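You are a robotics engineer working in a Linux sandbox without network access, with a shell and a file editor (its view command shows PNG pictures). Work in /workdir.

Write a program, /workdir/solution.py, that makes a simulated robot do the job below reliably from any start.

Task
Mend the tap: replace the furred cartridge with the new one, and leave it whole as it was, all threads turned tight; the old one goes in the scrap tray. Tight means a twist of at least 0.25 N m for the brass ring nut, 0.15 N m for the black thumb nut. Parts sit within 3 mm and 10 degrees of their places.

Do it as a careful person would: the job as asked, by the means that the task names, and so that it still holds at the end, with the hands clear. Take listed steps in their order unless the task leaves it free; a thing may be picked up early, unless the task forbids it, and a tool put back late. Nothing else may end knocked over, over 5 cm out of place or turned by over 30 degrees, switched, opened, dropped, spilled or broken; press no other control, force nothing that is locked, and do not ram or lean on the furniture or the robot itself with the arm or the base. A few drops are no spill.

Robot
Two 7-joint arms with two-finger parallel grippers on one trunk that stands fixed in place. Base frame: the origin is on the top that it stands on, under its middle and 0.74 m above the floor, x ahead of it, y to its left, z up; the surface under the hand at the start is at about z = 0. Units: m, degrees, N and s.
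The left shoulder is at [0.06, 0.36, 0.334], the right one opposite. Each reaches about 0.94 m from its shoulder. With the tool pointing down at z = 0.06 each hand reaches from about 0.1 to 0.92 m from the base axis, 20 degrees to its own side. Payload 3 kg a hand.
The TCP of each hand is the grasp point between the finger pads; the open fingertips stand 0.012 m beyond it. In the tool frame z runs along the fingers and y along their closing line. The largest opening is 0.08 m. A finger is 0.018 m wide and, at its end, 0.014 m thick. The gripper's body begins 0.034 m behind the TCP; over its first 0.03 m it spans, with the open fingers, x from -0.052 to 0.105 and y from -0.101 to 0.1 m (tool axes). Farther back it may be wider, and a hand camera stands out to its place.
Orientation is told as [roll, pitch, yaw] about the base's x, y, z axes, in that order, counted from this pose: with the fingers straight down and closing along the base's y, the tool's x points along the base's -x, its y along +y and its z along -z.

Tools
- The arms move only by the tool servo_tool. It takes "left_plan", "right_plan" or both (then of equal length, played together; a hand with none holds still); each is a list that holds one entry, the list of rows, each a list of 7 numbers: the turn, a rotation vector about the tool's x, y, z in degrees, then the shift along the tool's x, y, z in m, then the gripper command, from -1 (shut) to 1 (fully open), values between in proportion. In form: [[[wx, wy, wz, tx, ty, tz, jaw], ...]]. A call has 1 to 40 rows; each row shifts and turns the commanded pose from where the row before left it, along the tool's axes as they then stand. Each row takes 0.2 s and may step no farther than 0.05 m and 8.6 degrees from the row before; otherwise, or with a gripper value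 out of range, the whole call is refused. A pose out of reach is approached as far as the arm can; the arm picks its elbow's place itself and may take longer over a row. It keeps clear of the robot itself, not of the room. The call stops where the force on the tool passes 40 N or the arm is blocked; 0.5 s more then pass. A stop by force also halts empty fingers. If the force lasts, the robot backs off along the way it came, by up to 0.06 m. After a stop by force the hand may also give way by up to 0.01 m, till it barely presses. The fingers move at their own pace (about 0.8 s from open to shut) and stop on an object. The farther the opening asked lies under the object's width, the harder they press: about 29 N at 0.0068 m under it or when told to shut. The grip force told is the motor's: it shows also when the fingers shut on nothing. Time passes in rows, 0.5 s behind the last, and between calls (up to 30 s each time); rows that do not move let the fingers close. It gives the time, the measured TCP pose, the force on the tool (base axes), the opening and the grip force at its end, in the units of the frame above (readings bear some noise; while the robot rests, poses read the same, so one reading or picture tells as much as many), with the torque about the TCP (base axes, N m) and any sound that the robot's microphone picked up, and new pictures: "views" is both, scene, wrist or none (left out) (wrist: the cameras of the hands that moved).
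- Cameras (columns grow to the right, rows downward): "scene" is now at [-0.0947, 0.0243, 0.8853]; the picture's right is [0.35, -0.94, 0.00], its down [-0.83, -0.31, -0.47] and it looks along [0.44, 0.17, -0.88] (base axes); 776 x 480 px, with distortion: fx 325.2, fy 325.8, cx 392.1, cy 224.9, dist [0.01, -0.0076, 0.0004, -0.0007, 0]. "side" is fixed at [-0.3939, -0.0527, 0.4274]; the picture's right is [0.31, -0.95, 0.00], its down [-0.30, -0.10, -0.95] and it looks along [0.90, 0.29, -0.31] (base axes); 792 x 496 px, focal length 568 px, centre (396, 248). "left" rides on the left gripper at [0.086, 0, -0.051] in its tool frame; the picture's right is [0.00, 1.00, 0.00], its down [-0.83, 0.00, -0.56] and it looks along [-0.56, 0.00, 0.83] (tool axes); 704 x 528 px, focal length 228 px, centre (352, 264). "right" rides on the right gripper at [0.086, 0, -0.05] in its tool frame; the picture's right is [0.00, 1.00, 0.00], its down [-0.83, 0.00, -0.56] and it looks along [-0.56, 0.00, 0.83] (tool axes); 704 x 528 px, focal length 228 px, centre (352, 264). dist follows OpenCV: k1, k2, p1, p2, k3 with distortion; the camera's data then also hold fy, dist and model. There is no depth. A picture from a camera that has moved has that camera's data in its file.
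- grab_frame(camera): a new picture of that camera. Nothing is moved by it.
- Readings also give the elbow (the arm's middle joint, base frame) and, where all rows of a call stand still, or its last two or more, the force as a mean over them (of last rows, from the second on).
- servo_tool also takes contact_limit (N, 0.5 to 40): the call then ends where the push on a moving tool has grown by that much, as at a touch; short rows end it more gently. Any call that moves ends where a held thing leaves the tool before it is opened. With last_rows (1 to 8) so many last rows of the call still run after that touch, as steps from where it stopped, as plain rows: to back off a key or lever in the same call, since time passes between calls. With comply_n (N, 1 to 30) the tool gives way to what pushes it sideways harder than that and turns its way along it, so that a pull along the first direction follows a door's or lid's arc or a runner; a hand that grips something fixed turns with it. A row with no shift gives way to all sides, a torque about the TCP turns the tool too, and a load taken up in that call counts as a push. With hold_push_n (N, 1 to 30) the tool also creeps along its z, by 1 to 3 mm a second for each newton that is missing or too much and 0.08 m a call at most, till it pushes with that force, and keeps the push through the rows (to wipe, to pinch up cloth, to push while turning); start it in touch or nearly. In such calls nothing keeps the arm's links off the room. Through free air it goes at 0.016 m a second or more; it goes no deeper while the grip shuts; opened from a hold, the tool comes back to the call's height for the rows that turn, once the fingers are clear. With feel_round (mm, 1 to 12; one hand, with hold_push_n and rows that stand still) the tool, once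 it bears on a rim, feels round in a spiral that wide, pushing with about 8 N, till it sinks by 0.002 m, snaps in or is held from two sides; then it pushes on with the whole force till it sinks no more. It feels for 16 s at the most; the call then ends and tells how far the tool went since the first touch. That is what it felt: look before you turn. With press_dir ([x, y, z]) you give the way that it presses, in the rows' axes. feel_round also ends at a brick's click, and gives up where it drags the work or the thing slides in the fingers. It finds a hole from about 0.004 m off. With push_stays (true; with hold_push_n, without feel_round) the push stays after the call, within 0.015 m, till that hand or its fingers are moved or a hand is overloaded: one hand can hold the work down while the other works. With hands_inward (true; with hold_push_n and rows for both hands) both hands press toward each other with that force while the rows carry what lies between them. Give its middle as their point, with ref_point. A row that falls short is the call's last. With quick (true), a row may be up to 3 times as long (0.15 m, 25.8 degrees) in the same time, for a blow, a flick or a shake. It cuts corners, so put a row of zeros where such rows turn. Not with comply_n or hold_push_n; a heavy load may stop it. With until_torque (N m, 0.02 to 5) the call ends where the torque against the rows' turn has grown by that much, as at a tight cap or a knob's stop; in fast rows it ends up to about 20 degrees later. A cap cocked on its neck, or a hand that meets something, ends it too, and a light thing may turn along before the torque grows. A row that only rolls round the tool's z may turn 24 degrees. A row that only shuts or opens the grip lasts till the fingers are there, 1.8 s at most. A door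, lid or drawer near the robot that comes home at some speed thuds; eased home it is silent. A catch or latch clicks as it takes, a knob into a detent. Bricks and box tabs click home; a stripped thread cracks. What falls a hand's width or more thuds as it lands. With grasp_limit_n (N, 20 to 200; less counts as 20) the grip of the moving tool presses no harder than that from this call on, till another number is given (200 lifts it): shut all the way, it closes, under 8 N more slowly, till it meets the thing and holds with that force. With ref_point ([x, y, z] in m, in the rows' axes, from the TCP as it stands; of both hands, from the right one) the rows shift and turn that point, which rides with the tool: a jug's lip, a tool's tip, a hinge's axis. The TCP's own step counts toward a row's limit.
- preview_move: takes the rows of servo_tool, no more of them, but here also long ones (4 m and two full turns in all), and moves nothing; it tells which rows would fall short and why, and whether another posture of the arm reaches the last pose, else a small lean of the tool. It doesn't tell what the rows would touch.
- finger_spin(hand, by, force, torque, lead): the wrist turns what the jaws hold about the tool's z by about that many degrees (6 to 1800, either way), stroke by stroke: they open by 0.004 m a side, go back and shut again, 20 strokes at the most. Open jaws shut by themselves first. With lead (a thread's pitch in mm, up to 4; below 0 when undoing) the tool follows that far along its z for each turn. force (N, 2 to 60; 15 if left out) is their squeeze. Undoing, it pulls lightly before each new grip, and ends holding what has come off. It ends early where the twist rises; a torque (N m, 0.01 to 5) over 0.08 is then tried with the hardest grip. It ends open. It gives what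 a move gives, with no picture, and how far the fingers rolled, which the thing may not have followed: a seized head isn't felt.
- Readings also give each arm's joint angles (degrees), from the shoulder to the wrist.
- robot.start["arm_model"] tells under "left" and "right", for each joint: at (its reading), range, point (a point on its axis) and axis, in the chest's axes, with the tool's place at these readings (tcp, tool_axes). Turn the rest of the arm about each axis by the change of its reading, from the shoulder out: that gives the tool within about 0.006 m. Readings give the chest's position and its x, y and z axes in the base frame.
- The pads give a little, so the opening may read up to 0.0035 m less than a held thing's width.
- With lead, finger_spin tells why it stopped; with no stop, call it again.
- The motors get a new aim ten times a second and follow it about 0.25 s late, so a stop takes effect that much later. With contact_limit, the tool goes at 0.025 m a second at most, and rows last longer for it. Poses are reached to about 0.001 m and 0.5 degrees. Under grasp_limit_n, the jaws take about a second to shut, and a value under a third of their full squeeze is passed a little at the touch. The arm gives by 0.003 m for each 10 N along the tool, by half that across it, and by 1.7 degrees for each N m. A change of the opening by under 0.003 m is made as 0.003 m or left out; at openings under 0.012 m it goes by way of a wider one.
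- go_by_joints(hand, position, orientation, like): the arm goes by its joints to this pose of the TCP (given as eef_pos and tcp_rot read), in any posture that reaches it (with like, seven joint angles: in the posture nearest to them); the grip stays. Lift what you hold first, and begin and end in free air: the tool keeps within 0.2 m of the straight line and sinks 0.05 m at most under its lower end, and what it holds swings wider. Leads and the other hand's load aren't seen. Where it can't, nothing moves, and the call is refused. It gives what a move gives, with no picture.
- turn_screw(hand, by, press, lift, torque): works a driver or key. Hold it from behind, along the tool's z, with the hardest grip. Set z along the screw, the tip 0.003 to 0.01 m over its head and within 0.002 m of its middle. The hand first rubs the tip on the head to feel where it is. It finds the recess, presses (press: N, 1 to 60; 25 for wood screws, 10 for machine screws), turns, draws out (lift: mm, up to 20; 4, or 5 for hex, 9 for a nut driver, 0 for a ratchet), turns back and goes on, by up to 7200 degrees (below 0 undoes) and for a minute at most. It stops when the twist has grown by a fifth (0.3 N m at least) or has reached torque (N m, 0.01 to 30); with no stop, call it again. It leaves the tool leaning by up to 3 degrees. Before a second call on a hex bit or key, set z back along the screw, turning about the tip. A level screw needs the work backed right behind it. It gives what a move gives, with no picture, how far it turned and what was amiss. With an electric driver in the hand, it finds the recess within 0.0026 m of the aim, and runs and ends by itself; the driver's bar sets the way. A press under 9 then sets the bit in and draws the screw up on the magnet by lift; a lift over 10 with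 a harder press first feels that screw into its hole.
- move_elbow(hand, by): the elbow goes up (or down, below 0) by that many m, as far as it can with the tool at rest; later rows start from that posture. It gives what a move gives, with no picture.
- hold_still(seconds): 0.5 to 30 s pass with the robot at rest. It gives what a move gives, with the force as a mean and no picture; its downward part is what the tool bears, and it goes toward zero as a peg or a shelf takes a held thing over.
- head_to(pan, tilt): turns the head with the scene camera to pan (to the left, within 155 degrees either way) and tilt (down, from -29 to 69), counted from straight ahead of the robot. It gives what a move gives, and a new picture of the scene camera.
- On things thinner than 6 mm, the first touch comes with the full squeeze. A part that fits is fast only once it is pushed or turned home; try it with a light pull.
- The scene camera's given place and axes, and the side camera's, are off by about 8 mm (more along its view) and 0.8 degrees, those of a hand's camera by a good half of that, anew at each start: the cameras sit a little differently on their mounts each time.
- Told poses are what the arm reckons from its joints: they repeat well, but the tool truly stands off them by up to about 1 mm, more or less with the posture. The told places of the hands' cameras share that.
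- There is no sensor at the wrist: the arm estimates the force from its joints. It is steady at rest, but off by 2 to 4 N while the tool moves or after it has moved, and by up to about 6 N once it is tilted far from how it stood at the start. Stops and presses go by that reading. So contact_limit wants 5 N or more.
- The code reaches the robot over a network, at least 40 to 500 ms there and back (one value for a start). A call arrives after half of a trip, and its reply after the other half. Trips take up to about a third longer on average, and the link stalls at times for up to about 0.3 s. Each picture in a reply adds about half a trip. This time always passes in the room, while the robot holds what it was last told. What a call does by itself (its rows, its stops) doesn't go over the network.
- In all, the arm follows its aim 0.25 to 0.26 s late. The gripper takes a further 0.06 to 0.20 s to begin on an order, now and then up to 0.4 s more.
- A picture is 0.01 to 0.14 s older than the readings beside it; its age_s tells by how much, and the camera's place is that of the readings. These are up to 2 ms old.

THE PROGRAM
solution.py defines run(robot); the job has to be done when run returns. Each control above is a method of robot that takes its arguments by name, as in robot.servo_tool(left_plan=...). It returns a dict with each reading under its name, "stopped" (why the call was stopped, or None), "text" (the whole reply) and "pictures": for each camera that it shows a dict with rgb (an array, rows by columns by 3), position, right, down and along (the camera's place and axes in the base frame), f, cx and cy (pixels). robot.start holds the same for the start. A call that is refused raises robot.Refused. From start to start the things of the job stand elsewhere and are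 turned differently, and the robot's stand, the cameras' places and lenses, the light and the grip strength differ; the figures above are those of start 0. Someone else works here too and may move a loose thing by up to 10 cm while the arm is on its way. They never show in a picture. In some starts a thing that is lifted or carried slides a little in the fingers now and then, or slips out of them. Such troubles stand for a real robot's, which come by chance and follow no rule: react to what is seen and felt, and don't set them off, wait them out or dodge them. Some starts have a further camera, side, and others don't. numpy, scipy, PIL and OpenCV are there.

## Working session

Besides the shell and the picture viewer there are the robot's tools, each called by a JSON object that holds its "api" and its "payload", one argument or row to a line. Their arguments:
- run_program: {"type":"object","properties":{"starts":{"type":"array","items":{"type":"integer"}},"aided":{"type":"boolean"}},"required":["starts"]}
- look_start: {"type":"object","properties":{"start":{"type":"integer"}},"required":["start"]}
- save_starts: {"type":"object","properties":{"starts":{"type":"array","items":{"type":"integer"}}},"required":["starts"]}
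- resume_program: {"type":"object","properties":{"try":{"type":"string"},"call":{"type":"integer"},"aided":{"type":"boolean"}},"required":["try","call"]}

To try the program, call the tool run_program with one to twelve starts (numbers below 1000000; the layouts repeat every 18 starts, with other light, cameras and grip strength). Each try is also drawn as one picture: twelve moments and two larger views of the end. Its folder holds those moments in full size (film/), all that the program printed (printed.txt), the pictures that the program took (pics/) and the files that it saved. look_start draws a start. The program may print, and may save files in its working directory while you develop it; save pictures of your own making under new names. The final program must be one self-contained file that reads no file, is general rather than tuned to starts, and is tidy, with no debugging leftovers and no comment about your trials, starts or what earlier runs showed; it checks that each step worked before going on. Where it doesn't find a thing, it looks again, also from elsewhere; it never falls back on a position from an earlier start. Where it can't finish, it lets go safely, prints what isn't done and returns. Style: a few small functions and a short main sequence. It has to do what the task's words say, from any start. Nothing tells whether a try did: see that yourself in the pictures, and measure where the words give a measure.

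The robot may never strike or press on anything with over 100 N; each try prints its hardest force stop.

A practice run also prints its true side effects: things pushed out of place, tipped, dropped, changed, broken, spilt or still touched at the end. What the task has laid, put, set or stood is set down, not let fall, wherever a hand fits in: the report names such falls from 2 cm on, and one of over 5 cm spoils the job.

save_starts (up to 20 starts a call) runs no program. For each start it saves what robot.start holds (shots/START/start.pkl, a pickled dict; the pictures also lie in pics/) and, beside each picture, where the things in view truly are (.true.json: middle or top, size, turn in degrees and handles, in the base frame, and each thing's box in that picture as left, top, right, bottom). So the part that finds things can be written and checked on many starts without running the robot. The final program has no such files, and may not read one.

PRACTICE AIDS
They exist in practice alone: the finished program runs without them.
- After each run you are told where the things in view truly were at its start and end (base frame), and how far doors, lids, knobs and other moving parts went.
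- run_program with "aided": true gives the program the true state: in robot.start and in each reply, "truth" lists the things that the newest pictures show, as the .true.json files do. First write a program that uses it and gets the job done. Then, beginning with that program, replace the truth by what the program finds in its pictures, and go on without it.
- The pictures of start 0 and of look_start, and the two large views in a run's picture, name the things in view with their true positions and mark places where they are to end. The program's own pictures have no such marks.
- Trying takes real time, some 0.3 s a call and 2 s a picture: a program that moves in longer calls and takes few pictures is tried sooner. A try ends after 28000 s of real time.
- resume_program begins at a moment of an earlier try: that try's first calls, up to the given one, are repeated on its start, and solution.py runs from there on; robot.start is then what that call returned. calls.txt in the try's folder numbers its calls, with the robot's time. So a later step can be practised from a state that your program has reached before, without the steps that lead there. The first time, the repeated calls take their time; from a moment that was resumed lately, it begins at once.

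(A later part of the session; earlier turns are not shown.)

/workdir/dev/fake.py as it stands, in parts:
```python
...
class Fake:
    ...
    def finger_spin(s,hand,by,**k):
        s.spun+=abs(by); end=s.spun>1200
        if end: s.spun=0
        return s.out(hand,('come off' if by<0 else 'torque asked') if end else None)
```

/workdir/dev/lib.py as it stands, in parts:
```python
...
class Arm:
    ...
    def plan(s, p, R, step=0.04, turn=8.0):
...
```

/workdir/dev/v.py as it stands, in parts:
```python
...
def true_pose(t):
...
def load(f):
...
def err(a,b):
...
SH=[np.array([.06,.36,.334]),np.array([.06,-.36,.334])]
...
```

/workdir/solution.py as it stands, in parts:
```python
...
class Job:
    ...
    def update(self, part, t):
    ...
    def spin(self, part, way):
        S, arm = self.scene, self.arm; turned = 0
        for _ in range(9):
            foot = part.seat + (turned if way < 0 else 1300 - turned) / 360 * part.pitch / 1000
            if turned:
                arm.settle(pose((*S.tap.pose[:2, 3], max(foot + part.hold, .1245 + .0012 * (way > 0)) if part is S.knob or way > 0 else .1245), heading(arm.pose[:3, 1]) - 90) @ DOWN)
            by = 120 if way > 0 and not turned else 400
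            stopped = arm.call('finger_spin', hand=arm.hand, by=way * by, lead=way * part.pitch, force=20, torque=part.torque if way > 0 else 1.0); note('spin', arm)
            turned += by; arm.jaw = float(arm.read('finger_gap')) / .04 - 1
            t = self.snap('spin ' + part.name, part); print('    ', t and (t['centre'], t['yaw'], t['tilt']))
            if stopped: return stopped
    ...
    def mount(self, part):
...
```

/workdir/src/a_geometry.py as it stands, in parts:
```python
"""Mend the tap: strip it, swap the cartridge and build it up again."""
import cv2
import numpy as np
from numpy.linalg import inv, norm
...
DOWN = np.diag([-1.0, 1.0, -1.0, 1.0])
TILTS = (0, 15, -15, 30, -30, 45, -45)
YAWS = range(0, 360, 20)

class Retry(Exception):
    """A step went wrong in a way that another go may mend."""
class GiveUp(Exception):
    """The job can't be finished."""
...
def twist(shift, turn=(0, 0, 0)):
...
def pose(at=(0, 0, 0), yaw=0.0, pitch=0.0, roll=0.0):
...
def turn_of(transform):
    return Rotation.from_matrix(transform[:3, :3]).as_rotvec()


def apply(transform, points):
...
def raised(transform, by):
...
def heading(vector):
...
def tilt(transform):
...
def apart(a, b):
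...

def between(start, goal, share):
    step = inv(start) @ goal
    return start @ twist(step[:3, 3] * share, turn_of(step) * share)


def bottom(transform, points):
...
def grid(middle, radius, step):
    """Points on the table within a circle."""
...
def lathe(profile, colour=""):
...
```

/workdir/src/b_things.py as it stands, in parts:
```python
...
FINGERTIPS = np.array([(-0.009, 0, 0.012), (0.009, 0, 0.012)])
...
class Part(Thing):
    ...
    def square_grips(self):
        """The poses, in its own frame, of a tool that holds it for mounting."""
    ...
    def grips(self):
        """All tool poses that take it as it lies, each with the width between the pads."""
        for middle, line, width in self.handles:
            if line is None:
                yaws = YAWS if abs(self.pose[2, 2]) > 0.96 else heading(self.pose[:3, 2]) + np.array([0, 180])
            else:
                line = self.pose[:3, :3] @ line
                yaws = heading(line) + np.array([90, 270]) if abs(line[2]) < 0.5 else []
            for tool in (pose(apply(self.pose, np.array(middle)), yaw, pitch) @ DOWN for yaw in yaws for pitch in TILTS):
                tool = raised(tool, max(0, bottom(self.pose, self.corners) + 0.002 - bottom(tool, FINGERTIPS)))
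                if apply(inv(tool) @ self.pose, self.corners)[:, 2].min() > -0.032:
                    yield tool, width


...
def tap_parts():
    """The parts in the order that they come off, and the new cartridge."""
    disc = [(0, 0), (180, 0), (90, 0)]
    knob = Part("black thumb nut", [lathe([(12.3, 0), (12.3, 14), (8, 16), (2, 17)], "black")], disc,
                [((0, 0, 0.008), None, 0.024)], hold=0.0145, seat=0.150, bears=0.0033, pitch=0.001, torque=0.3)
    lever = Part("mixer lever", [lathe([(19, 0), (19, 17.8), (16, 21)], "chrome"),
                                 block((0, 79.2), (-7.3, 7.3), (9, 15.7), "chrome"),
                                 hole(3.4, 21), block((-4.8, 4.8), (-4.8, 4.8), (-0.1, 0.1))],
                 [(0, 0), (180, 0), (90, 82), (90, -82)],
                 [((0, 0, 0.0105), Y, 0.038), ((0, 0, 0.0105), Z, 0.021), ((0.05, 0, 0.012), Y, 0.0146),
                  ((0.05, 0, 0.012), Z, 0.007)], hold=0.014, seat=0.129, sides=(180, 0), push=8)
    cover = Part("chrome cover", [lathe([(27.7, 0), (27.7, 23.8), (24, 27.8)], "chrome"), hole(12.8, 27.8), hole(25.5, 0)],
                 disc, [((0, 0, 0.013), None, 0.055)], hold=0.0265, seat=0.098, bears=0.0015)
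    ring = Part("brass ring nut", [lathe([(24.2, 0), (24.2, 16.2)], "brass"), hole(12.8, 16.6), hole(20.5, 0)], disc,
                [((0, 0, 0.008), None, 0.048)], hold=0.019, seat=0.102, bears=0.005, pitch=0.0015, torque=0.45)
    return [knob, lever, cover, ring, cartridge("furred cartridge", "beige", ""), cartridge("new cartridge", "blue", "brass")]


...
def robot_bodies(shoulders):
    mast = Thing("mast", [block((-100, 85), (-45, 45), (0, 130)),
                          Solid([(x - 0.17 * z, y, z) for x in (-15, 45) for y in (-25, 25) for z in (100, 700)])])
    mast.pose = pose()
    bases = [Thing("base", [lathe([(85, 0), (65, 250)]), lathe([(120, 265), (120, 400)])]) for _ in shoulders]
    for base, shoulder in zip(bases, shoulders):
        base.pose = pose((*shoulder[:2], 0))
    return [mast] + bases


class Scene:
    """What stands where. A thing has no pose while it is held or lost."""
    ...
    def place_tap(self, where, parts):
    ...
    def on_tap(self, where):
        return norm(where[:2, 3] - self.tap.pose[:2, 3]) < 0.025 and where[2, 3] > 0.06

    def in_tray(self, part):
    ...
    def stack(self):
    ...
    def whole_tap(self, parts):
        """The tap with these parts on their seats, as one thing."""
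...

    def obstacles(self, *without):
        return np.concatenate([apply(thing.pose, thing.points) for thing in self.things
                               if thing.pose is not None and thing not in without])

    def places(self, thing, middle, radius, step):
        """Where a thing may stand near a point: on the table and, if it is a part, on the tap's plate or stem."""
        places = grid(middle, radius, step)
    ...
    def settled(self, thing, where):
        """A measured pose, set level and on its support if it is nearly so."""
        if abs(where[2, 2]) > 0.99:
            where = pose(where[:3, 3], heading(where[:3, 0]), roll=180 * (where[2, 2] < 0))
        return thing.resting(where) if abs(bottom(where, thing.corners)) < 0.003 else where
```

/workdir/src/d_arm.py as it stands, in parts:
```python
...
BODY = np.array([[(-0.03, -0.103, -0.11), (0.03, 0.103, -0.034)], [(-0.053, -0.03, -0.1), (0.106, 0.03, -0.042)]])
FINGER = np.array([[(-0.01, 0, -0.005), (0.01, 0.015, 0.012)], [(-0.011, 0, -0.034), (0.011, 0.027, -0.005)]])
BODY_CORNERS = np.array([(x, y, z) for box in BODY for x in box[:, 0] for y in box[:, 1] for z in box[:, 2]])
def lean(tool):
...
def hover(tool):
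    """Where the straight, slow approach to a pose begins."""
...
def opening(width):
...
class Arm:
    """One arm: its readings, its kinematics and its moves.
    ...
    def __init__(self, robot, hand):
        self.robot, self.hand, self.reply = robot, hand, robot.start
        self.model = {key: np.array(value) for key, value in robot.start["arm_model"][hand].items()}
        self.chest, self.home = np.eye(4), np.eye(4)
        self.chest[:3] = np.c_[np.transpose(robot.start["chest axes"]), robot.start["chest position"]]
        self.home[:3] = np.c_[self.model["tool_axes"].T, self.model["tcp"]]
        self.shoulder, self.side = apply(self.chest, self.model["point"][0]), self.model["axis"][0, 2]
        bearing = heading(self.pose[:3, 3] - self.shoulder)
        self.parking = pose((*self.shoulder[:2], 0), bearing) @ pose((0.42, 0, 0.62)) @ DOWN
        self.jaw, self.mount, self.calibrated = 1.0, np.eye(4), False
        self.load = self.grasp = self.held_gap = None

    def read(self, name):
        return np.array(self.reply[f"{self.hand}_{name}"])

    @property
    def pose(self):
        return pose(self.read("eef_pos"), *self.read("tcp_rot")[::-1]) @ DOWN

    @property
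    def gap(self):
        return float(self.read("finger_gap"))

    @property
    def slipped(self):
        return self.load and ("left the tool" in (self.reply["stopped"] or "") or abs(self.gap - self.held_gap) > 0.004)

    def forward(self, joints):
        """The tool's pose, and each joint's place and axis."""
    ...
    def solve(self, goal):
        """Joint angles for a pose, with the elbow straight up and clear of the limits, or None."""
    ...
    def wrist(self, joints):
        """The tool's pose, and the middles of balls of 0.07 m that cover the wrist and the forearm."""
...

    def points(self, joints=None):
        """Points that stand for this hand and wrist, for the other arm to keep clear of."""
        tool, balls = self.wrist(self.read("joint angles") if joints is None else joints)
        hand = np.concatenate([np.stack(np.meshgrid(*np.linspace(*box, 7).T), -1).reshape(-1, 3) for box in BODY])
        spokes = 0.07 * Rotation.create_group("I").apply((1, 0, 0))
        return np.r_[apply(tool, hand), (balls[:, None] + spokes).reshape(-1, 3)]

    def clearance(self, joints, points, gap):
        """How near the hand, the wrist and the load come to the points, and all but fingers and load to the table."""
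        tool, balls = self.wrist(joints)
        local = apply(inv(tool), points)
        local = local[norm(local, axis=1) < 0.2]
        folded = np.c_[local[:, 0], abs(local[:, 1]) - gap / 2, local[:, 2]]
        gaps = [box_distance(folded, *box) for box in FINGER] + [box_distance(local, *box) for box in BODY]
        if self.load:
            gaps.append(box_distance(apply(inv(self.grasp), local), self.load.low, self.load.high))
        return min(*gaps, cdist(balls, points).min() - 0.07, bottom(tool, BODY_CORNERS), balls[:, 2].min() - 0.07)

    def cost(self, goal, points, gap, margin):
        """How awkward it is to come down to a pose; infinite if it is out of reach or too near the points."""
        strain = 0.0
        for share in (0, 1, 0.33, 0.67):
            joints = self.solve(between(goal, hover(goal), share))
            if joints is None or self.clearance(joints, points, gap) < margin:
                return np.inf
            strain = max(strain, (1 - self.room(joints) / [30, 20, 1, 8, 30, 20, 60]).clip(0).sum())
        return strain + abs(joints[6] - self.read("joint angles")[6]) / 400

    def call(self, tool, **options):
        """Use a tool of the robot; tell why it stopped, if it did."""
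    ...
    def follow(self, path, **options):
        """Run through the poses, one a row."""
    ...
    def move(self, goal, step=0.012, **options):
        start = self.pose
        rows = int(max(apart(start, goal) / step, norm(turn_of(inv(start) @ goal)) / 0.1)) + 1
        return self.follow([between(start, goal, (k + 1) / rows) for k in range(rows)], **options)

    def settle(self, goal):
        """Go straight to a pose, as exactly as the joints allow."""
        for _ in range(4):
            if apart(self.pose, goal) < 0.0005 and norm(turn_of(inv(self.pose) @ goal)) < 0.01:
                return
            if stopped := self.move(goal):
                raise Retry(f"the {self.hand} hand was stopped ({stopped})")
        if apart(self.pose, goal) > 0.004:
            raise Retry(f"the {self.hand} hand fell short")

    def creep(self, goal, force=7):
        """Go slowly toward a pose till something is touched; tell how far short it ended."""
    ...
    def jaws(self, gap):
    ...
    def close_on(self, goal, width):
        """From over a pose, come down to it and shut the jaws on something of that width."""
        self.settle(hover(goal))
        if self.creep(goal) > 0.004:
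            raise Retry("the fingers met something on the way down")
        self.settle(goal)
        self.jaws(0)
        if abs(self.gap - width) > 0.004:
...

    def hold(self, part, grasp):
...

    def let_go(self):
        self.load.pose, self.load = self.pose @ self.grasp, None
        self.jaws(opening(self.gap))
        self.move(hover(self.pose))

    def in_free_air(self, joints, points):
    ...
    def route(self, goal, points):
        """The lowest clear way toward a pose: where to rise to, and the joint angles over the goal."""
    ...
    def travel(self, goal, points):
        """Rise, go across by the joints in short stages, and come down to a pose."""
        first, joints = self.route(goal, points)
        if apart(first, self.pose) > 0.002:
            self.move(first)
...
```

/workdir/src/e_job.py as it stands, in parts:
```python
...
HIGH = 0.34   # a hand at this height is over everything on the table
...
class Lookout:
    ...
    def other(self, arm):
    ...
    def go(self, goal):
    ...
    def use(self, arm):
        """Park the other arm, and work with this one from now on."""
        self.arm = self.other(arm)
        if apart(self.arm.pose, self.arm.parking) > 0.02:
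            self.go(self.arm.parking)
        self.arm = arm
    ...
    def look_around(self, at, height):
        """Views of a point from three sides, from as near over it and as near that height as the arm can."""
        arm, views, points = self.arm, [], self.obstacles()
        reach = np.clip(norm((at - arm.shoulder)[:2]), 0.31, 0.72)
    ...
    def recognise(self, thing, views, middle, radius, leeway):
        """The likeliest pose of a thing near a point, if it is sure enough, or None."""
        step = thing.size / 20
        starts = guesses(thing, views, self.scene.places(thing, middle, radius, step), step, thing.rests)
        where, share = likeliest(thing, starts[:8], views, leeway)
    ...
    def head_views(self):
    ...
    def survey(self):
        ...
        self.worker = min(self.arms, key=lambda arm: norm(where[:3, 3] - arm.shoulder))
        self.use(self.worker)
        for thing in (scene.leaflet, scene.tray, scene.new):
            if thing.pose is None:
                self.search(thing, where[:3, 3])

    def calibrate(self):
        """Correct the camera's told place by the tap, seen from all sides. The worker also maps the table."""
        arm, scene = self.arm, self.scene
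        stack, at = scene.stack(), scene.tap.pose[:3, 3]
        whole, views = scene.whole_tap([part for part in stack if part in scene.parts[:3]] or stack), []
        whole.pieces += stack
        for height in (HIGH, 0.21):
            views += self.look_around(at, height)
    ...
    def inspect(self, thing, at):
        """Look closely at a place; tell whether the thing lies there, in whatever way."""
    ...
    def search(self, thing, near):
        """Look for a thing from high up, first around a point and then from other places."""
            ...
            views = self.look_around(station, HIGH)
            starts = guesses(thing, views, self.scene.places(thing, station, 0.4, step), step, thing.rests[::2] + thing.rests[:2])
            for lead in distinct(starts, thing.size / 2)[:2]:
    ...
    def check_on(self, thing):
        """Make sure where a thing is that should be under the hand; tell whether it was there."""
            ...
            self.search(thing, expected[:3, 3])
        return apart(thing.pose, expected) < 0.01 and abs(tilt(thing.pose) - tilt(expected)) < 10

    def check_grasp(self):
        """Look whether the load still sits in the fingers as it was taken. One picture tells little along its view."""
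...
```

```bash
cd /workdir && python3 - <<'E'
def sub(f,*pairs):
    s=open(f).read()
    for a,b in pairs:
        assert s.count(a)==1,(f,a,s.count(a)); s=s.replace(a,b)
    open(f,'w').write(s)
sub('src/a_geometry.py',("YAWS = range(0, 360, 20)","YAWS = np.arange(0, 360, 18)"),
('''def between(''','''def turned(a, b):
    return np.degrees(norm(turn_of(inv(a) @ b)))


def between('''))
sub('src/b_things.py',
("yaws = YAWS if abs(self.pose[2, 2]) > 0.96 else heading(self.pose[:3, 2]) + np.array([0, 180])",
 "level = abs(self.pose[2, 2]) > 0.96\n                yaws = heading(self.pose[:3, 0]) + YAWS if level else heading(self.pose[:3, 2]) + np.array([0, 180])"),
("return norm(where[:2, 3] - self.tap.pose[:2, 3]) < 0.025 and where[2, 3] > 0.06",
 "return norm(where[:2, 3] - self.tap.pose[:2, 3]) < 0.015 and where[2, 3] > 0.06 and tilt(where) < 45"),
('''        """A measured pose, set level and on its support if it is nearly so."""
        if abs(where[2, 2]) > 0.99:
            where = pose(where[:3, 3], heading(where[:3, 0]), roll=180 * (where[2, 2] < 0))
''','''        """A measured pose, set level and on the table or the tap's axis if it is nearly so."""
        yaw = heading((self.tap.pose if thing in self.parts and not thing.sides else where)[:3, 0])
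        if thing in self.parts and self.on_tap(where):
            x, y, z = apply(where, thing.hold * Z)
            centred = norm(self.tap.pose[:2, 3] - (x, y)) < 0.003
            return pose((*(self.tap.pose[:2, 3] if centred else (x, y)), z - thing.hold), yaw)
        if abs(where[2, 2]) > 0.99:
            where = pose(where[:3, 3], yaw, roll=180 * (where[2, 2] < 0))
'''))
sub('src/d_arm.py',
('''        hand = np.concatenate([np.stack(np.meshgrid(*np.linspace(*box, 7).T), -1).reshape(-1, 3) for box in BODY])
''','''        boxes = [*BODY] + [(box + Y * self.gap / 2) * (1, side, 1) for box in FINGER for side in (1, -1)]
        hand = np.concatenate([np.stack(np.meshgrid(*np.linspace(*box, 6).T), -1).reshape(-1, 3) for box in boxes])
'''),
("rows = int(max(apart(start, goal) / step, norm(turn_of(inv(start) @ goal)) / 0.1)) + 1","rows = int(max(apart(start, goal) / step, turned(start, goal) / 6)) + 1"),
("norm(turn_of(inv(self.pose) @ goal)) < 0.01:","turned(self.pose, goal) < 0.6:"),
('''        """From over a pose, come down to it and shut the jaws on something of that width."""
        self.settle(hover(goal))
''','''        """From over a pose, come down to it and shut the jaws on something of that width."""
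'''),
('''    def let_go(self):
        self.load.pose, self.load = self.pose @ self.grasp, None
        self.jaws(opening(self.gap))
        self.move(hover(self.pose))
''','''    def withdraw(self):
        self.jaws(opening(self.gap))
        self.move(hover(self.pose))

    def let_go(self):
        self.load.pose, self.load = self.pose @ self.grasp, None
        self.withdraw()
'''),
('''        first, joints = self.route(goal, points)
''','''        if apart(self.pose, goal) < 0.015 and turned(self.pose, goal) < 16:
            return self.settle(goal)
        first, joints = self.route(goal, points)
'''),
('''    @property
    def slipped(self):''','''    @property
    def parked(self):
        return apart(self.pose, self.parking) < 0.02

    @property
    def slipped(self):'''))
sub('src/e_job.py',
("if apart(self.arm.pose, self.arm.parking) > 0.02:","if not self.arm.parked:"),
('''        self.use(self.worker)
        for thing in (scene.leaflet, scene.tray, scene.new):
            if thing.pose is None:
                self.search(thing, where[:3, 3])
''','''        self.use(self.worker)
        self.find_missing(where[:3, 3])

    def find_missing(self, near):
        for thing in [self.scene.leaflet, self.scene.tray] + self.scene.parts:
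            if thing.pose is None:
                self.search(thing, near)
'''),
('''        whole, views = scene.whole_tap([part for part in stack if part in scene.parts[:3]] or stack), []
        whole.pieces += stack
''','''        whole, views = scene.whole_tap(stack), []
'''),
("thing.rests[::2] + thing.rests[:2])","thing.rests)"),
("abs(tilt(thing.pose) - tilt(expected)) < 10","turned(thing.pose, expected) < 15"))
E
git mv 2>/dev/null; mv src/e_job.py src/e_find.py; cat > src/f_job.py <<'E'


# ---------------------------------------------------------------- handling

PALM = 0.1245   # the lowest the TCP can be on the tap's axis with the palm clear of the stem


def unrest(where):
    """How badly a part is set down in a pose: best upright, else square on its side or its head."""
    return tilt(where) if tilt(where) < 33 else 90 + abs((tilt(where) + 45) % 90 - 45)


def landings(part, grasp):
    """The tool poses that set a part down on the base frame's origin, the most upright first."""
    tools = []
    for pitch in TILTS:
        tool = pose(pitch=pitch) @ DOWN
        low = min(bottom(tool @ grasp, part.corners), bottom(tool, FINGERTIPS) - 0.001)
        tools.append(twist((*-(tool @ grasp)[:2, 3], -low)) @ tool)
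    return sorted((tool for tool in tools if bottom(tool, BODY_CORNERS) > 0.01), key=lambda tool: unrest(tool @ grasp))


class Handler(Lookout):
    """Takes parts up however they lie, and sets them down upright."""

    def square_grip(self, part, where):
        """The worker's best pose to take a part for mounting, if it stood there, or None."""
        scene, arm, gap = self.scene, self.worker, opening(part.width)
        around_tap = scene.obstacles(part, scene.tap, *scene.stack())
        points = around_tap if scene.on_tap(where) else scene.obstacles(part)
        grips = part.square_grips() if tilt(where) < 1 else []
        costs = [arm.cost(where @ grip, points, gap, 0.004) for grip in grips]
        if part.sides:
            costs = [cost + arm.cost(scene.seat(part) @ grip, around_tap, gap, 0.004) + 0.3 * bool(k)
                     for k, (cost, grip) in enumerate(zip(costs, grips))]
        return where @ grips[np.argmin(costs)] if min(costs, default=np.inf) < np.inf else None

    def spots(self, part, upright):
        """Free places in the worker's easy reach."""
        reach = norm(self.table[:, :2] - self.worker.shoulder[:2], axis=1)
        places = self.table[(reach > 0.38) & (reach < 0.62)]
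        room = cdist(places[:, :2], self.scene.obstacles(part)[:, :2]).min(1)
        return places[room > (0.045 + part.high[0] if upright else 0.11)][:60]

    def placing(self, arm, part, grasp, places=None):
        """The tool pose that sets a part down best, on one of the places or else on a free spot, or None."""
        points, free = self.scene.obstacles(part), places is None
        for tool in landings(part, grasp):
            upright = tilt(tool @ grasp) < 1
            for place in self.spots(part, upright) if free else places:
                goals = [pose(place, yaw) @ tool for yaw in YAWS]
                # What is left lying is taken up best with its top toward the robot.
                outward = (place - self.worker.shoulder) * (1, 1, 0)
                costs = [arm.cost(goal, points, opening(part.width), 0.01) + 2 * outward @ (goal @ grasp)[:3, 2]
                         for goal in goals]
                for k in np.argsort(costs)[:4]:
                    if costs[k] < 2 and not (free and upright and self.square_grip(part, goals[k] @ grasp) is None):
                        return goals[k]
        return None

    def any_grip(self, part, places):
        """The arm, tool pose and width that take a part so that it can be set down best."""
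        points, options = self.scene.obstacles(part), []
        for goal, width in part.grips():
            grasp = inv(goal) @ part.pose
            # A part on its head is passed from hand to hand, so its main handle should stay free.
            wrong_handle = (width == part.width) == (tilt(part.pose) > 150)
            drawback = unrest(landings(part, grasp)[0] @ grasp) / 10 + lean(goal) / 30 + 2 * wrong_handle
            options += [(drawback + 2 * (arm is not self.worker) + arm.cost(goal, points, opening(width), 0.003),
                         arm, goal, width) for arm in self.arms]
        for cost, arm, goal, width in sorted(options, key=lambda option: option[0])[:10]:
            if cost < np.inf and self.placing(arm, part, inv(goal) @ part.pose, places) is not None:
                return arm, goal, width
        raise GiveUp(f"no hand can get at the {part.name}")

    def take(self, part, places=None):
        """Pick a part up: squarely and with the worker if that can be done."""
        goal, before = self.square_grip(part, part.pose), part.pose
        arm, goal, width = self.any_grip(part, places) if goal is None else (self.worker, goal, part.width)
        self.use(arm)
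        arm.jaws(opening(width))
        self.go(hover(goal))
        if not self.check_on(part):
            raise Retry(f"the {part.name} is not where it was")
        grasp = inv(goal) @ before
        goal, on_tap = part.pose @ inv(grasp), self.scene.on_tap(part.pose)
        goal = raised(goal, max(0, PALM - goal[2, 3]) * on_tap)
        self.use(arm)
        self.go(hover(goal))
        arm.close_on(goal, width)
        if on_tap and part.pitch and part.pose[2, 3] < part.seat + part.bears + 0.004:
            self.spin(part, -1)
        arm.hold(part, grasp)
        if arm.move(hover(arm.pose), step=0.008):
            raise Retry(f"the {part.name} does not come up")

    def spin(self, part, way):
        """Turn a nut till it is tight (way 1) or off (way -1). After each turn the hand is set back on the axis."""
        arm, foot = self.arm, part.pose[2, 3]
        for _ in range(8):
            stopped = arm.call("finger_spin", hand=arm.hand, by=360 * way, lead=1000 * part.pitch * way,
                               force=20, torque=part.torque if way > 0 else 1.0)
            arm.jaw = min(arm.gap / 0.04 - 1, 1.0)
            if ("torque asked" if way > 0 else "come off") in stopped:
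                return
            if "hold nothing" in stopped:
                break
            foot = np.clip(foot - way * part.pitch, part.seat, part.seat + part.bears)
            height = max(foot + part.hold, PALM + part.pitch * (way > 0))
            arm.settle(pose((*self.scene.tap.pose[:2, 3], height), heading(arm.pose[:3, 1]) - 90) @ DOWN)
        raise Retry(f"the {part.name} does not turn as it should")

    def bring(self, places=None):
        """Carry the load to over where it is to be set down; tell that tool pose."""
        goal = self.placing(self.arm, self.arm.load, self.arm.grasp, places)
        if goal is None:
            raise GiveUp(f"there is no place for the {self.arm.load.name}")
        self.go(hover(goal))
        return goal

    def put(self, places=None):
        part = self.arm.load
        self.arm.creep(self.bring(places) @ twist(0.003 * Z))
        self.arm.let_go()
        self.check_on(part)

    def meeting(self):
        """Where to hold the load out, and how the other hand then takes it from its top; or None."""
        giver, taker, points = self.arm, self.other(self.arm), self.scene.obstacles()
        part, gap = giver.load, opening(giver.load.width)
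        grips = [grip for grip in part.square_grips() if part.sides or abs((giver.grasp @ grip)[1, 1]) < 0.1]
        for z, x, y, spin in product(np.arange(0.15, 0.45, 0.05), (0.4, 0.3, 0.5), (0, 0.15, -0.15), range(0, 360, 45)):
            where = pose((x, y, z), roll=90 * np.sign(giver.shoulder[1])) @ pose(yaw=spin)
            offer = where @ inv(giver.grasp)
            if giver.cost(offer, points, giver.gap, 0.04) < 1.5:
                hand = giver.points(giver.solve(offer))
                for goal in (where @ grip for grip in grips):
                    if max(taker.cost(goal, points, gap, 0.04), taker.cost(goal, hand, gap, 0.003)) < 1.5:
                        return offer, inv(goal) @ where
        return None

    def hand_over(self, offer, grasp):
        giver, taker, part = self.arm, self.other(self.arm), self.arm.load
        self.go(offer)
        self.arm, goal = taker, giver.pose @ giver.grasp @ inv(grasp)
        taker.jaws(opening(part.width))
        self.go(hover(goal))
        taker.close_on(goal, part.width)
        taker.hold(part, grasp)
        giver.load = None
        giver.withdraw()
        self.use(taker)

    def topple(self, part):
        """With shut fingers, push a flat part that lies on its side over on to its foot; tell if there was room."""
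        arm, points = self.worker, self.scene.obstacles(part)
        face, yaw = apply(part.pose, part.high[2] * Z), heading(part.pose[:3, 2])
        for side in (0, 180):
            start, end = [pose((*face[:2], face[2] + 0.019), yaw) @ pose((x, 0, 0), side) @ DOWN for x in (0.022, -0.013)]
            if max(arm.cost(goal, points, 0, 0.006) for goal in (start, end)) < np.inf:
                self.use(arm)
                arm.jaws(0)
                self.go(hover(start))
                if arm.creep(start) < 0.004:
                    arm.creep(end)
                    arm.move(start)
                arm.move(hover(start))
                arm.jaws(0.08)
                self.check_on(part)
                return True
        return False

    def relay(self, part):
        """Bring a part a step nearer to standing upright on a free spot."""
        if part is self.scene.lever and 60 < tilt(part.pose) < 120 and self.topple(part):
            return
        on_head = tilt(part.pose) > 150
        if on_head and not self.other(self.worker).calibrated:
            self.use(self.other(self.worker))
        self.take(part)
        if on_head and (meeting := self.meeting()):
            self.hand_over(*meeting)
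        self.put()

    def after_slip(self, arm):
        """Keep hold of a slipped part only if it is still in the fingers and would fall far."""
        part, arm.load = arm.load, None
        arm.follow([arm.pose] * 4)
        where = arm.pose @ arm.grasp
        if arm.gap > 0.004 and bottom(where, part.corners) > (0.16 if self.scene.on_tap(where) else 0.03):
            arm.hold(part, arm.grasp)

    def recover(self):
        """After a mishap: free the hands, set down what is still held, and find what is lost."""
        if self.table is None:
            return
        near = (max(self.arms, key=lambda arm: (bool(arm.load), arm is self.arm))).pose[:3, 3]
        for arm in self.arms:
            if arm.slipped:
                self.after_slip(arm)
            if not arm.load and not arm.parked:
                arm.withdraw()
        for arm in self.arms:
            if part := arm.load:
                arm.move(hover(arm.pose), step=0.008)
                self.use(arm)
                self.put()
                self.inspect(part, part.pose[:3, 3])
        self.find_missing(near)


# --------------------------------------------------------------------- job

class Fitter(Handler):
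    """The steps of the job. Each goes by how things stand, so it can be begun again after a mishap."""

    def make_ready(self, part, may_stay_on_tap):
        """See that a part stands where the worker can take it squarely."""
        for _ in range(6):
            if self.square_grip(part, part.pose) is not None and (may_stay_on_tap or not self.scene.on_tap(part.pose)):
                return
            self.relay(part)
        raise GiveUp(f"the {part.name} can't be stood upright")

    def take_off(self, part):
        self.make_ready(part, may_stay_on_tap=False)

    def scrap(self, part):
        tray = self.scene.tray
        self.take(part, [apply(tray.pose, 0.004 * Z)])
        self.bring([apply(tray.pose, 0.004 * Z)])
        self.check_on(tray)
        self.put([apply(tray.pose, 0.004 * Z)])
        if not self.scene.in_tray(part):
            raise Retry(f"the {part.name} is not in the tray")

    def insert(self, goal):
        """Lower the load on to the tap; where it is held up, feel for the way in."""
        arm, bearing, at = self.arm, goal[2, 3] + self.arm.load.bears, goal
        for _ in range(4):
            arm.creep(twist((*(at - goal)[:2, 3], bearing - 0.003 - goal[2, 3])) @ goal)
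            if arm.pose[2, 3] < bearing + 0.002:
                return
            arm.follow([arm.pose] * 4, hold_push_n=8, feel_round=3)
            at = arm.pose
        if arm.pose[2, 3] > bearing + 0.005:
            raise Retry(f"the {arm.load.name} does not go on")

    def fit_on(self, part):
        scene, arm, seat = self.scene, self.worker, self.scene.seat(part)
        self.make_ready(part, may_stay_on_tap=True)
        self.take(part)
        points = scene.obstacles(scene.tap, *scene.stack())
        goals = [seat @ pose(yaw=yaw) @ inv(arm.grasp) for yaw in ([0] if part.sides else YAWS)]
        goal = min(goals, key=lambda goal: arm.cost(goal, points, arm.gap, 0.004))
        self.go(hover(goal))
        self.check_grasp()
        self.insert(goal)
        if part.pitch:
            part.pose, arm.load = raised(seat, part.bears), None
            self.spin(part, 1)
        else:
            arm.creep(raised(arm.pose, -0.006), part.push)
        part.pose, arm.load = seat, None
        arm.withdraw()
        self.check_on(part)
        if apart(part.pose, seat) > 0.002 or turned(part.pose, seat) > 8:
            raise Retry(f"the {part.name} is not on its seat")

    def attempt(self, step, *arguments):
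        for attempt in range(12):
            try:
                if attempt:
                    self.recover()
                return step(*arguments)
            except Retry as trouble:
                print(f"Trying again: {trouble}.")
        raise GiveUp("too much went wrong")

    def stand_clear(self):
        """Lower what is still held till it touches, let go, and lift the hands away."""
        for arm in self.arms:
            with suppress(Retry):
                if arm.load:
                    arm.creep(raised(arm.pose, -bottom(arm.pose @ arm.grasp, arm.load.corners)))
            with suppress(Retry):
                arm.load = None
                if not arm.parked:
                    arm.withdraw()
                    arm.move(raised(arm.pose, max(0, HIGH - arm.pose[2, 3])))


def run(robot):
    fitter = Fitter(robot)
    scene = fitter.scene
    outer = [scene.knob, scene.lever, scene.cover, scene.ring]
    steps = ([(fitter.take_off, part) for part in outer] + [(fitter.scrap, scene.old)]
             + [(fitter.fit_on, part) for part in [scene.new] + outer[::-1]])
    try:
        fitter.attempt(fitter.survey)
        while steps:
            fitter.attempt(*steps[0])
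            steps.pop(0)
        print("The tap is mended.")
    except GiveUp as reason:
        left = ", ".join(f"{step.__name__.replace('_', ' ')} the {part.name}" for step, part in steps)
        print(f"Stopped: {reason}. Not done: {left}.")
    fitter.stand_clear()
E
python3 - <<'E'
s=open('/workdir/src/a_geometry.py').read()
s=s.replace('import cv2\n','from contextlib import suppress\nfrom itertools import product\n\nimport cv2\n')
open('/workdir/src/a_geometry.py','w').write(s)
E
cat > dev/hook.py <<'E'


# ---- development log (not part of the final program)
import json as _json, sys as _sys, time as _time, pickle as _pickle, builtins as _b
_LOG = open('log.txt', 'w'); _STATE = {'n': 0, 'truth': {}, 'depth': 0, 't': 0}
_NAMES = {'cartridge': 'new cartridge', 'mixer scrap': 'scrap tray'}
def _log(*a): _b.print('%5.0f' % _STATE['t'], ' ' * _STATE['depth'], *a, file=_LOG, flush=True)
def print(*a): _b.print('%.0f' % _STATE['t'], *a, flush=True); _log('!!!', *a)
def _fmt(v):
    if isinstance(v, Thing): return v.name + ('' if v.pose is None else '@' + _fmt(v.pose))
    if isinstance(v, Arm): return v.hand
    if isinstance(v, np.ndarray) and v.shape == (4, 4):
        t = tilt(v); t = 180 - t if t > 90 and _STATE.get('tool') else t
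        return '(%.1f %.1f %.1f y%.0f t%.0f)' % (*v[:3, 3] * 1000, heading(v[:3, 0]), t)
    if isinstance(v, np.ndarray) and v.shape == (3,): return str((v * 1000).round().astype(int).tolist())
    if isinstance(v, (list, tuple)): return '[%s]' % ' '.join(map(_fmt, v)) if len(v) < 4 else '[%d]' % len(v)
    if isinstance(v, float): return '%.4g' % v
    return type(v).__name__ if isinstance(v, View) else getattr(v, '__name__', str(v))
def _truth(thing):
    t = _STATE['truth'].get(getattr(thing, 'name', None))
    return '' if not t else 'TRUE %s z%s y%s t%s' % (t.get('centre') or t.get('top'), t.get('foot_top_z'), t.get('yaw'), t.get('tilt'))
def _trace(cls, name):
    f = getattr(cls, name)
    def g(self, *a, **k):
        if name not in ('confirm', 'recognise', 'check_grasp'): _log(name, *map(_fmt, a))
        _STATE['depth'] += 1; c = _time.process_time()
        try: r = f(self, *a, **k)
        finally: _STATE['depth'] -= 1
        if name in ('confirm', 'recognise', 'any_grip', 'meeting', 'calibrate', 'placing'):
            _log('=', name, _fmt(a[0]) if a else _fmt(self.arm.mount), '' if name == 'confirm' else _fmt(r), 'share %.2f' % _STATE.get('share', 0), _truth(a[0]) if a else '', 'cpu %.1f' % (_time.process_time() - c))
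        return r
    g.__name__ = name; setattr(cls, name, g)
for _n in 'survey calibrate search inspect confirm recognise take put relay topple any_grip meeting hand_over recover take_off scrap fit_on insert spin'.split(): _trace(Fitter, _n)
_likeliest = likeliest
def likeliest(*a, **k):
    r = _likeliest(*a, **k); _STATE['share'], _STATE['fit'] = r[1], r[0]; return r
_grasp = Fitter.check_grasp
def _check(self):
    e = self.arm.pose @ self.arm.grasp
    try: _grasp(self)
    finally: _log('= grasp', (inv(self.arm.pose)[:3, :3] @ (_STATE['fit'] - e)[:3, 3] * 1000).round(1), 'tilt %.1f turn %.1f share %.2f' % (tilt(inv(e) @ _STATE['fit']), turned(e, _STATE['fit']), _STATE['share']), _fmt(e), _truth(self.arm.load))
Fitter.check_grasp = _check
_call = Arm.call
def _logged(self, tool, **o):
    try: return _call(self, tool, **o)
    finally:
        r = self.reply; _STATE['t'] = r['t']; _STATE['tool'] = True
        heard = [l for l in r['text'].split('\n') if l.startswith(('heard', 'fingers rolled'))]
        kind = 'joints' if tool == 'go_by_joints' else 'spin' if tool == 'finger_spin' else 'feel' if 'feel_round' in o else 'creep' if 'contact_limit' in o else 'rows'
        _log('.', self.hand[0], kind, _fmt(self.pose), 'gap %.1f' % (1000 * self.gap), 'F', r[self.hand + '_contact_force'], 'q', self.read('joint angles').round().astype(int).tolist(), ('like %s' % np.round(o['like']).astype(int).tolist()) if 'like' in o else '', (r['stopped'] or '')[:90], heard or '')
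        _STATE['tool'] = False
Arm.call = _logged
_look = Fitter.look
def _looked(self):
    grab = self.robot.grab_frame; got = {}
    class R:
        def grab_frame(_, **k): got.update(grab(**k)); return got
    robot, self.robot = self.robot, R()
    try: view = _look(self)
    finally: self.robot = robot
    pic = got['pictures'][self.arm.hand]; _STATE['n'] += 1; name = 'v%03d' % _STATE['n']
    _STATE['truth'].update({_NAMES.get(t['name'], t['name']): t for t in got.get('truth', [])})
    cv2.imwrite(name + '.png', pic['rgb'][:, :, ::-1])
    _json.dump({**{k: np.asarray(v).tolist() for k, v in pic.items() if k != 'rgb'}, 'tool': self.arm.pose.tolist(), 'gap': self.arm.gap, 'truth': got.get('truth', []), 'mount': self.arm.mount.tolist(), 'hand': self.arm.hand,
                'scene': [None if t.pose is None else t.pose.tolist() for t in self.scene.things], 'load': self.arm.load and self.arm.load.name, 'grasp': self.arm.grasp.tolist() if self.arm.load else None}, open(name + '.json', 'w'))
    _log('look', name); return view
Fitter.look = _looked
E
cat > build.sh <<'E'
#!/bin/bash
# build.sh [dev files...] : solution.py = sources (+ development hooks)
cd /workdir && cat src/[a-f]_*.py "$@" > solution.py && python3 -c "import ast;ast.parse(open('solution.py').read())" && wc -l solution.py
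E
chmod +x build.sh && ./build.sh dev/hook.py && cat > /tmp/head.py <<'E'
import sys; sys.path.insert(0,'/workdir')
exec(open('/workdir/dev/v.py').read())
for f in ('d_arm','e_find','f_job'): exec(compile(open(f'/workdir/src/{f}.py').read(),f,'exec'))
class R:
    class Refused(Exception): pass
def job(n):
    s,T=start(n); r=R(); r.start=s; J=Fitter(r); S=J.scene
    k=T['black thumb nut']; S.place_tap(pose((*k['centre'][:2],0),k['yaw']),S.parts[:5])
    S.tray.pose=true_pose(T['scrap tray']); S.leaflet.pose=pose((*T['leaflet']['centre'][:2],0),T['leaflet']['yaw']); S.new.pose=true_pose(T['new cartridge'])
    J.arm=J.worker=J.arms[k['centre'][1]<0]
    t=grid(S.tap.pose[:3,3],.6,.03); t=t[(abs(t[:,1])<.52)&(cdist(t[:,:2],S.obstacles()[:,:2]).min(1)>.06)]; J.table=t[norm(t-S.tap.pose[:3,3],axis=1).argsort()]
    return J,S,T
def P(v): return None if v is None else '(%.0f %.0f %.0f y%.0f t%.0f)' % (*v[:3, 3] * 1000, heading(v[:3, 0]), tilt(v))
E
cp /tmp/head.py dev/plan.py; cat > /tmp/t1.py <<'E'
exec(open('/workdir/dev/plan.py').read())
for n in range(18):
    J,S,T=job(n); c=time.time(); S2=Scene(SH); whole=S2.whole_tap(S2.parts[:3]); J2=Fitter(J.robot)
    w=J2.recognise(whole,next(J2.head_views()),np.array([.4,0]),.65,FLAT); t1=time.time()-c; c=time.time()
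    g=J.square_grip(S.new,S.new.pose); o=''
    if g is None:
        arm,goal,width=J.any_grip(S.new,None); o=(arm.hand,P(goal),width,P(J.placing(arm,S.new,inv(goal)@S.new.pose)))
    print(n,'tap',w is not None and err(w,S.tap.pose)[0],'%.1fs'%t1,'new',P(g),o,'%.1fs'%(time.time()-c),[P(J.square_grip(p,p.pose)) is not None for p in S.parts[:5]])
E
python3 /tmp/t1.py
```

```text
1274 solution.py
Still running in the background as job /tmp/bash_jobs.1000/2cf8b46acbb2 (pid 4925).
```

```bash
cd /workdir && cat /tmp/bash_jobs.1000/2cf8b46acbb2/stdout; wc -l src/*.py dev/hook.py; top -bn1 | head -12
```

```text
1274 solution.py
0 tap [-7.8, -6.5, 0.0] 7.6s new None ('left', '(408 371 60 y70 t180)', 0.009, '(486 384 62 y54 t165)') 35.9s [True, False, False, False, False]
1 tap [20.3, 2.6, 0.0] 6.9s new None ('left', '(424 402 60 y159 t180)', 0.009, '(542 298 62 y36 t165)') 35.3s [True, False, False, False, False]
2 tap [-1.6, -1.9, 0.0] 6.5s new None ('left', '(473 271 60 y4 t180)', 0.009, '(542 298 62 y36 t165)') 37.3s [True, False, False, False, False]
3 tap [0.7, 2.2, 0.0] 6.7s new None ('right', '(423 -128 60 y-109 t180)', 0.009, '(243 -16 62 y18 t165)') 39.0s [False, False, False, False, False]
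4 tap [14.6, 17.1, 0.0] 6.7s new None ('left', '(352 144 60 y-58 t165)', 0.009, '(426 414 62 y54 t180)') 35.0s [True, False, False, False, False]
5 tap [6.0, 6.3, 0.0] 7.2s new None ('right', '(203 254 60 y-47 t165)', 0.009, '(350 -8 62 y-108 t180)') 25.3s [True, False, False, False, False]
6 tap [10.7, -4.3, 0.0] 7.0s new None ('right', '(165 -72 60 y-56 t165)', 0.009, '(228 -27 62 y-90 t180)') 34.8s [False, False, False, False, False]
7 tap [-18.4, -2.1, 0.0] 9.0s new None ('left', '(304 491 60 y-173 t165)', 0.009, '(540 312 62 y162 t180)') 38.4s [True, False, False, False, False]
8 tap [-5.9, 5.5, 0.0] 6.7s new None ('right', '(265 -91 60 y-78 t150)', 0.009, '(228 -27 62 y-90 t165)') 40.1s [False, False, False, False, False]
9 tap [2.8, 1.0, 0.0] 6.3s new None ('left', '(469 340 60 y40 t180)', 0.009, '(430 412 62 y72 t165)') 36.6s [True, False, False, False, False]
10 tap [-7.3, 0.8, 0.0] 9.5s new None ('left', '(221 -265 60 y-143 t165)', 0.009, '(253 -26 62 y72 t150)') 29.2s [False, False, False, False, False]
11 tap [0.8, -1.0, 0.0] 8.0s new None ('left', '(510 408 60 y-151 t180)', 0.009, '(542 298 62 y36 t165)') 37.3s [True, False, False, False, False]
12 tap [-5.2, 4.3, 0.0] 6.3s new None ('left', '(434 149 60 y114 t150)', 0.009, '(542 316 62 y-36 t135)') 49.5s [True, False, False, False, False]
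13 tap [17.8, 10.3, 0.0] 6.2s new None ('left', '(83 -162 60 y69 t180)', 0.009, '(258 -27 62 y90 t165)') 24.1s [False, False, False, False, False]
14 tap [0.4, -1.3, 0.0] 10.9s new None ('left', '(448 387 60 y175 t180)', 0.009, '(512 358 62 y36 t165)') 35.8s [True, False, False, False, False]
15 tap [12.3, 6.1, 0.0] 6.5s new None ('right', '(150 -80 60 y-166 t165)', 0.009, '(253 -26 62 y-108 t180)') 34.6s [False, False, False, False, False]
16 tap [7.5, -5.2, 0.0] 6.3s new None ('left', '(340 377 60 y144 t165)', 0.009, '(474 337 62 y162 t180)') 42.8s [False, False, False, False, False]
17 tap [12.7, 8.3, 0.0] 8.7s new None ('left', '(559 326 60 y173 t180)', 0.009, '(450 349 62 y54 t165)') 49.7s [False, False, False, False, False]
  129 src/a_geometry.py
  171 src/b_things.py
  219 src/c_sight.py
  230 src/d_arm.py
  150 src/e_find.py
  308 src/f_job.py
   67 dev/hook.py
 1274 total
top - 06:00:22 up  7:56,  0 users,  load average: 0.84, 1.00, 0.68
Tasks: 79 total, 1 running, 78 sleep, 0 d-sleep, 0 stopped, 0 zombie
%Cpu(s):  0.0 us,  0.0 sy,  0.0 ni,100.0 id,  0.0 wa,  0.0 hi,  0.0 si,  0.0 st 
MiB Mem :   3984.7 total,   3584.7 free,    319.9 used,    305.5 buff/cache     
MiB Swap:      0.0 total,      0.0 free,      0.0 used.   3664.8 avail Mem 

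  PID USER      PR  NI    VIRT    RES    SHR S  %CPU  %MEM     TIME+ COMMAND
    1 root      10 -10   65660  13416  10124 S   0.0   0.3   1:16.15 process_a+
    2 root      20   0       0      0      0 S   0.0   0.0   0:00.01 kthreadd
    3 root      20   0       0      0      0 S   0.0   0.0   0:00.00 pool_work+
    4 root       0 -20       0      0      0 I   0.0   0.0   0:00.00 kworker/R+
    5 root       0 -20       0      0      0 I   0.0   0.0   0:00.00 kworker/R+
```

```bash
cd /workdir && cat > dev/sub.py <<'E'
def sub(f,*pairs):
    f='/workdir/'+f; s=open(f).read()
    for a,b in pairs:
        assert s.count(a)==1,(f,a,s.count(a)); s=s.replace(a,b)
    open(f,'w').write(s)
E
python3 - <<'E'
exec(open('/workdir/dev/sub.py').read())
sub('src/a_geometry.py',("return Rotation.from_matrix(transform[:3, :3]).as_rotvec()","return cv2.Rodrigues(transform[:3, :3])[0].ravel()"))
sub('src/b_things.py',("[lathe([(85, 0), (65, 250)]), lathe([(120, 265), (120, 400)])]","[lathe([(85, 0), (65, 300)])]"))
sub('src/d_arm.py',
('''        self.load = self.grasp = self.held_gap = None
''','''        self.load = self.grasp = self.held_gap = None
        self.points_at_rest = self.points(self.solve(self.parking))
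'''),
('''    def points(self, joints=None):
        """Points that stand for this hand and wrist, for the other arm to keep clear of."""
        tool, balls = self.wrist(self.read("joint angles") if joints is None else joints)
''','''    def points(self, joints):
        """Points that stand for this hand, wrist and shoulder, for the other arm to keep clear of."""
        tool, balls = self.wrist(joints)
'''),
('''        spokes = 0.07 * Rotation.create_group("I").apply((1, 0, 0))
        return np.r_[apply(tool, hand), (balls[:, None] + spokes).reshape(-1, 3)]
''','''        spokes = Rotation.create_group("I").apply(X)
        return np.r_[apply(tool, hand), (balls[:, None] + 0.07 * spokes).reshape(-1, 3), self.shoulder + 0.135 * spokes]
'''),
('''        local = apply(inv(tool), points)
        local = local[norm(local, axis=1) < 0.2]
''','''        distances = cdist(np.r_[balls, [tool[:3, 3]]], points)
        local = apply(inv(tool), points[distances[-1] < 0.19])
'''),
("cdist(balls, points).min() - 0.07","distances[:-1].min() - 0.07"),
('''        strain = 0.0
        for share in (0, 1, 0.33, 0.67):
            joints = self.solve(between(goal, hover(goal), share))
            if joints is None or self.clearance(joints, points, gap) < margin:
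                return np.inf
            strain = max(strain, (1 - self.room(joints) / [30, 20, 1, 8, 30, 20, 60]).clip(0).sum())
        return strain + abs(joints[6] - self.read("joint angles")[6]) / 400
''','''        low = self.solve(goal)
        if low is None or self.clearance(low, points, gap) < margin or (high := self.solve(hover(goal))) is None:
            return np.inf
        if min(self.clearance(joints, points, gap) for joints in np.linspace(low, high, 4)[1:]) < margin:
            return np.inf
        strain = 1 - np.minimum(self.room(low), self.room(high)) / [30, 20, 1, 8, 30, 20, 60]
        return strain.clip(0).sum() + abs(high[6] - self.read("joint angles")[6]) / 400
'''))
sub('src/e_find.py',
('''    def obstacles(self, *without):
        return np.r_[self.scene.obstacles(*without), self.other(self.arm).points()]

    def go(self, goal):
        self.arm.travel(goal, self.obstacles())
''','''    def obstacles(self, arm, *without):
        """What an arm has to keep clear of while the other is parked."""
        return np.r_[self.scene.obstacles(*without), self.other(arm).points_at_rest]

    def go(self, goal):
        other = self.other(self.arm)
        self.arm.travel(goal, np.r_[self.scene.obstacles(), other.points(other.read("joint angles"))])
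'''),
("arm, views, points = self.arm, [], self.obstacles()","arm, views, points = self.arm, [], self.obstacles(self.arm)"))
sub('src/f_job.py',
("around_tap = scene.obstacles(part, scene.tap, *scene.stack())","around_tap = self.obstacles(arm, part, scene.tap, *scene.stack())"),
("else scene.obstacles(part)","else self.obstacles(arm, part)"),
("points, free = self.scene.obstacles(part), places is None","points, free = self.obstacles(arm, part), places is None"),
('''        points, options = self.scene.obstacles(part), []
''','''        points, options = {arm: self.obstacles(arm, part) for arm in self.arms}, []
'''),
("arm.cost(goal, points, opening(width), 0.003),","arm.cost(goal, points[arm], opening(width), 0.003),"),
("arm, points = self.worker, self.scene.obstacles(part)","arm, points = self.worker, self.obstacles(self.worker, part)"),
("points = scene.obstacles(scene.tap, *scene.stack())","points = self.obstacles(arm, scene.tap, *scene.stack())"))
E
cat > /tmp/t1.py <<'E'
exec(open('/workdir/dev/plan.py').read())
import cProfile,pstats
for n in range(18):
    J,S,T=job(n); c=time.time()
    g=J.square_grip(S.new,S.new.pose); o=''
    if g is None:
        arm,goal,width=J.any_grip(S.new,None); o=(arm.hand,P(goal),width,P(J.placing(arm,S.new,inv(goal)@S.new.pose)))
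    print(n,'new',P(g),o,'%.1fs'%(time.time()-c),[int(J.square_grip(p,p.pose) is not None) for p in S.parts[:5]],flush=True)
J,S,T=job(10); cProfile.run('J.any_grip(S.new,None)','/tmp/prof'); pstats.Stats('/tmp/prof').sort_stats('cumtime').print_stats(14)
E
OMP_NUM_THREADS=1 timeout 500 python3 /tmp/t1.py | cut -c1-150
```

```text
0 new (408 371 63 y70 t180)  0.0s [1, 1, 1, 1, 1]
1 new (424 402 63 y-111 t180)  0.0s [1, 1, 1, 1, 1]
2 new (473 271 63 y4 t180)  0.0s [1, 1, 1, 1, 1]
3 new (423 -128 63 y-109 t180)  0.0s [1, 1, 1, 1, 1]
4 new None ('left', '(352 144 60 y-58 t165)', 0.009, '(465 337 60 y108 t165)') 0.4s [1, 1, 1, 1, 1]
5 new None ('right', '(203 254 60 y-47 t165)', 0.009, '(465 337 60 y-90 t165)') 0.4s [1, 1, 1, 1, 1]
6 new (165 -72 63 y-56 t180)  0.0s [1, 1, 1, 1, 1]
7 new None ('left', '(304 491 60 y-173 t165)', 0.009, '(465 337 60 y180 t165)') 0.6s [1, 1, 1, 1, 1]
8 new None ('right', '(265 -91 60 y-78 t150)', 0.009, '(438 -131 60 y-90 t150)') 0.4s [1, 1, 1, 1, 1]
9 new (469 340 63 y40 t180)  0.0s [1, 1, 1, 1, 1]
10 new None ('left', '(221 -265 60 y-143 t165)', 0.009, '(468 -221 60 y162 t165)') 0.5s [1, 1, 1, 1, 1]
11 new (510 408 63 y-151 t180)  0.0s [1, 1, 1, 1, 1]
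12 new None ('left', '(434 149 60 y114 t150)', 0.009, '(465 337 60 y162 t150)') 0.4s [1, 1, 1, 1, 1]
13 new None ('right', '(83 -162 60 y-111 t150)', 0.009, '(408 -101 60 y-90 t150)') 0.5s [1, 1, 1, 1, 1]
14 new (448 387 63 y175 t180)  0.0s [1, 1, 1, 1, 1]
15 new None ('right', '(150 -80 60 y-166 t165)', 0.009, '(408 -101 60 y-90 t165)') 0.5s [1, 1, 1, 1, 1]
16 new None ('left', '(340 377 60 y144 t165)', 0.009, '(459 272 60 y144 t165)') 0.6s [1, 1, 1, 1, 1]
17 new (559 326 63 y83 t180)  0.0s [1, 1, 1, 1, 1]
Sun Jan  3 06:01:44 2027    /tmp/prof

         194591 function calls (194549 primitive calls) in 0.322 seconds

   Ordered by: cumulative time
   List reduced from 141 to 14 due to restriction <14>

   ncalls  tottime  percall  cumtime  percall filename:lineno(function)
        1    0.000    0.000    0.322    0.322 {built-in method builtins.exec}
        1    0.000    0.000    0.322    0.322 <string>:1(<module>)
        1    0.001    0.001    0.322    0.322 f_job:61(any_grip)
       84    0.001    0.000    0.278    0.003 d_arm:124(cost)
       99    0.002    0.000    0.190    0.002 d_arm:88(solve)
       99    0.014    0.000    0.185    0.002 d_arm:73(refine)
        1    0.000    0.000    0.129    0.129 f_job:45(placing)
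      693    0.038    0.000    0.114    0.000 d_arm:62(forward)
       94    0.008    0.000    0.085    0.001 d_arm:113(clearance)
     5636    0.016    0.000    0.069    0.000 a_geometry:27(twist)
     6235    0.042    0.000    0.042    0.000 {Rodrigues}
        1    0.000    0.000    0.035    0.035 f_job:26(square_grip)
      376    0.015    0.000    0.034    0.000 a_geometry:84(box_distance)
  389/347    0.000    0.000    0.033    0.000 {built-in method builtins.min}
```

```bash
cd /workdir && ./build.sh dev/hook.py
```

```text
1277 solution.py
```

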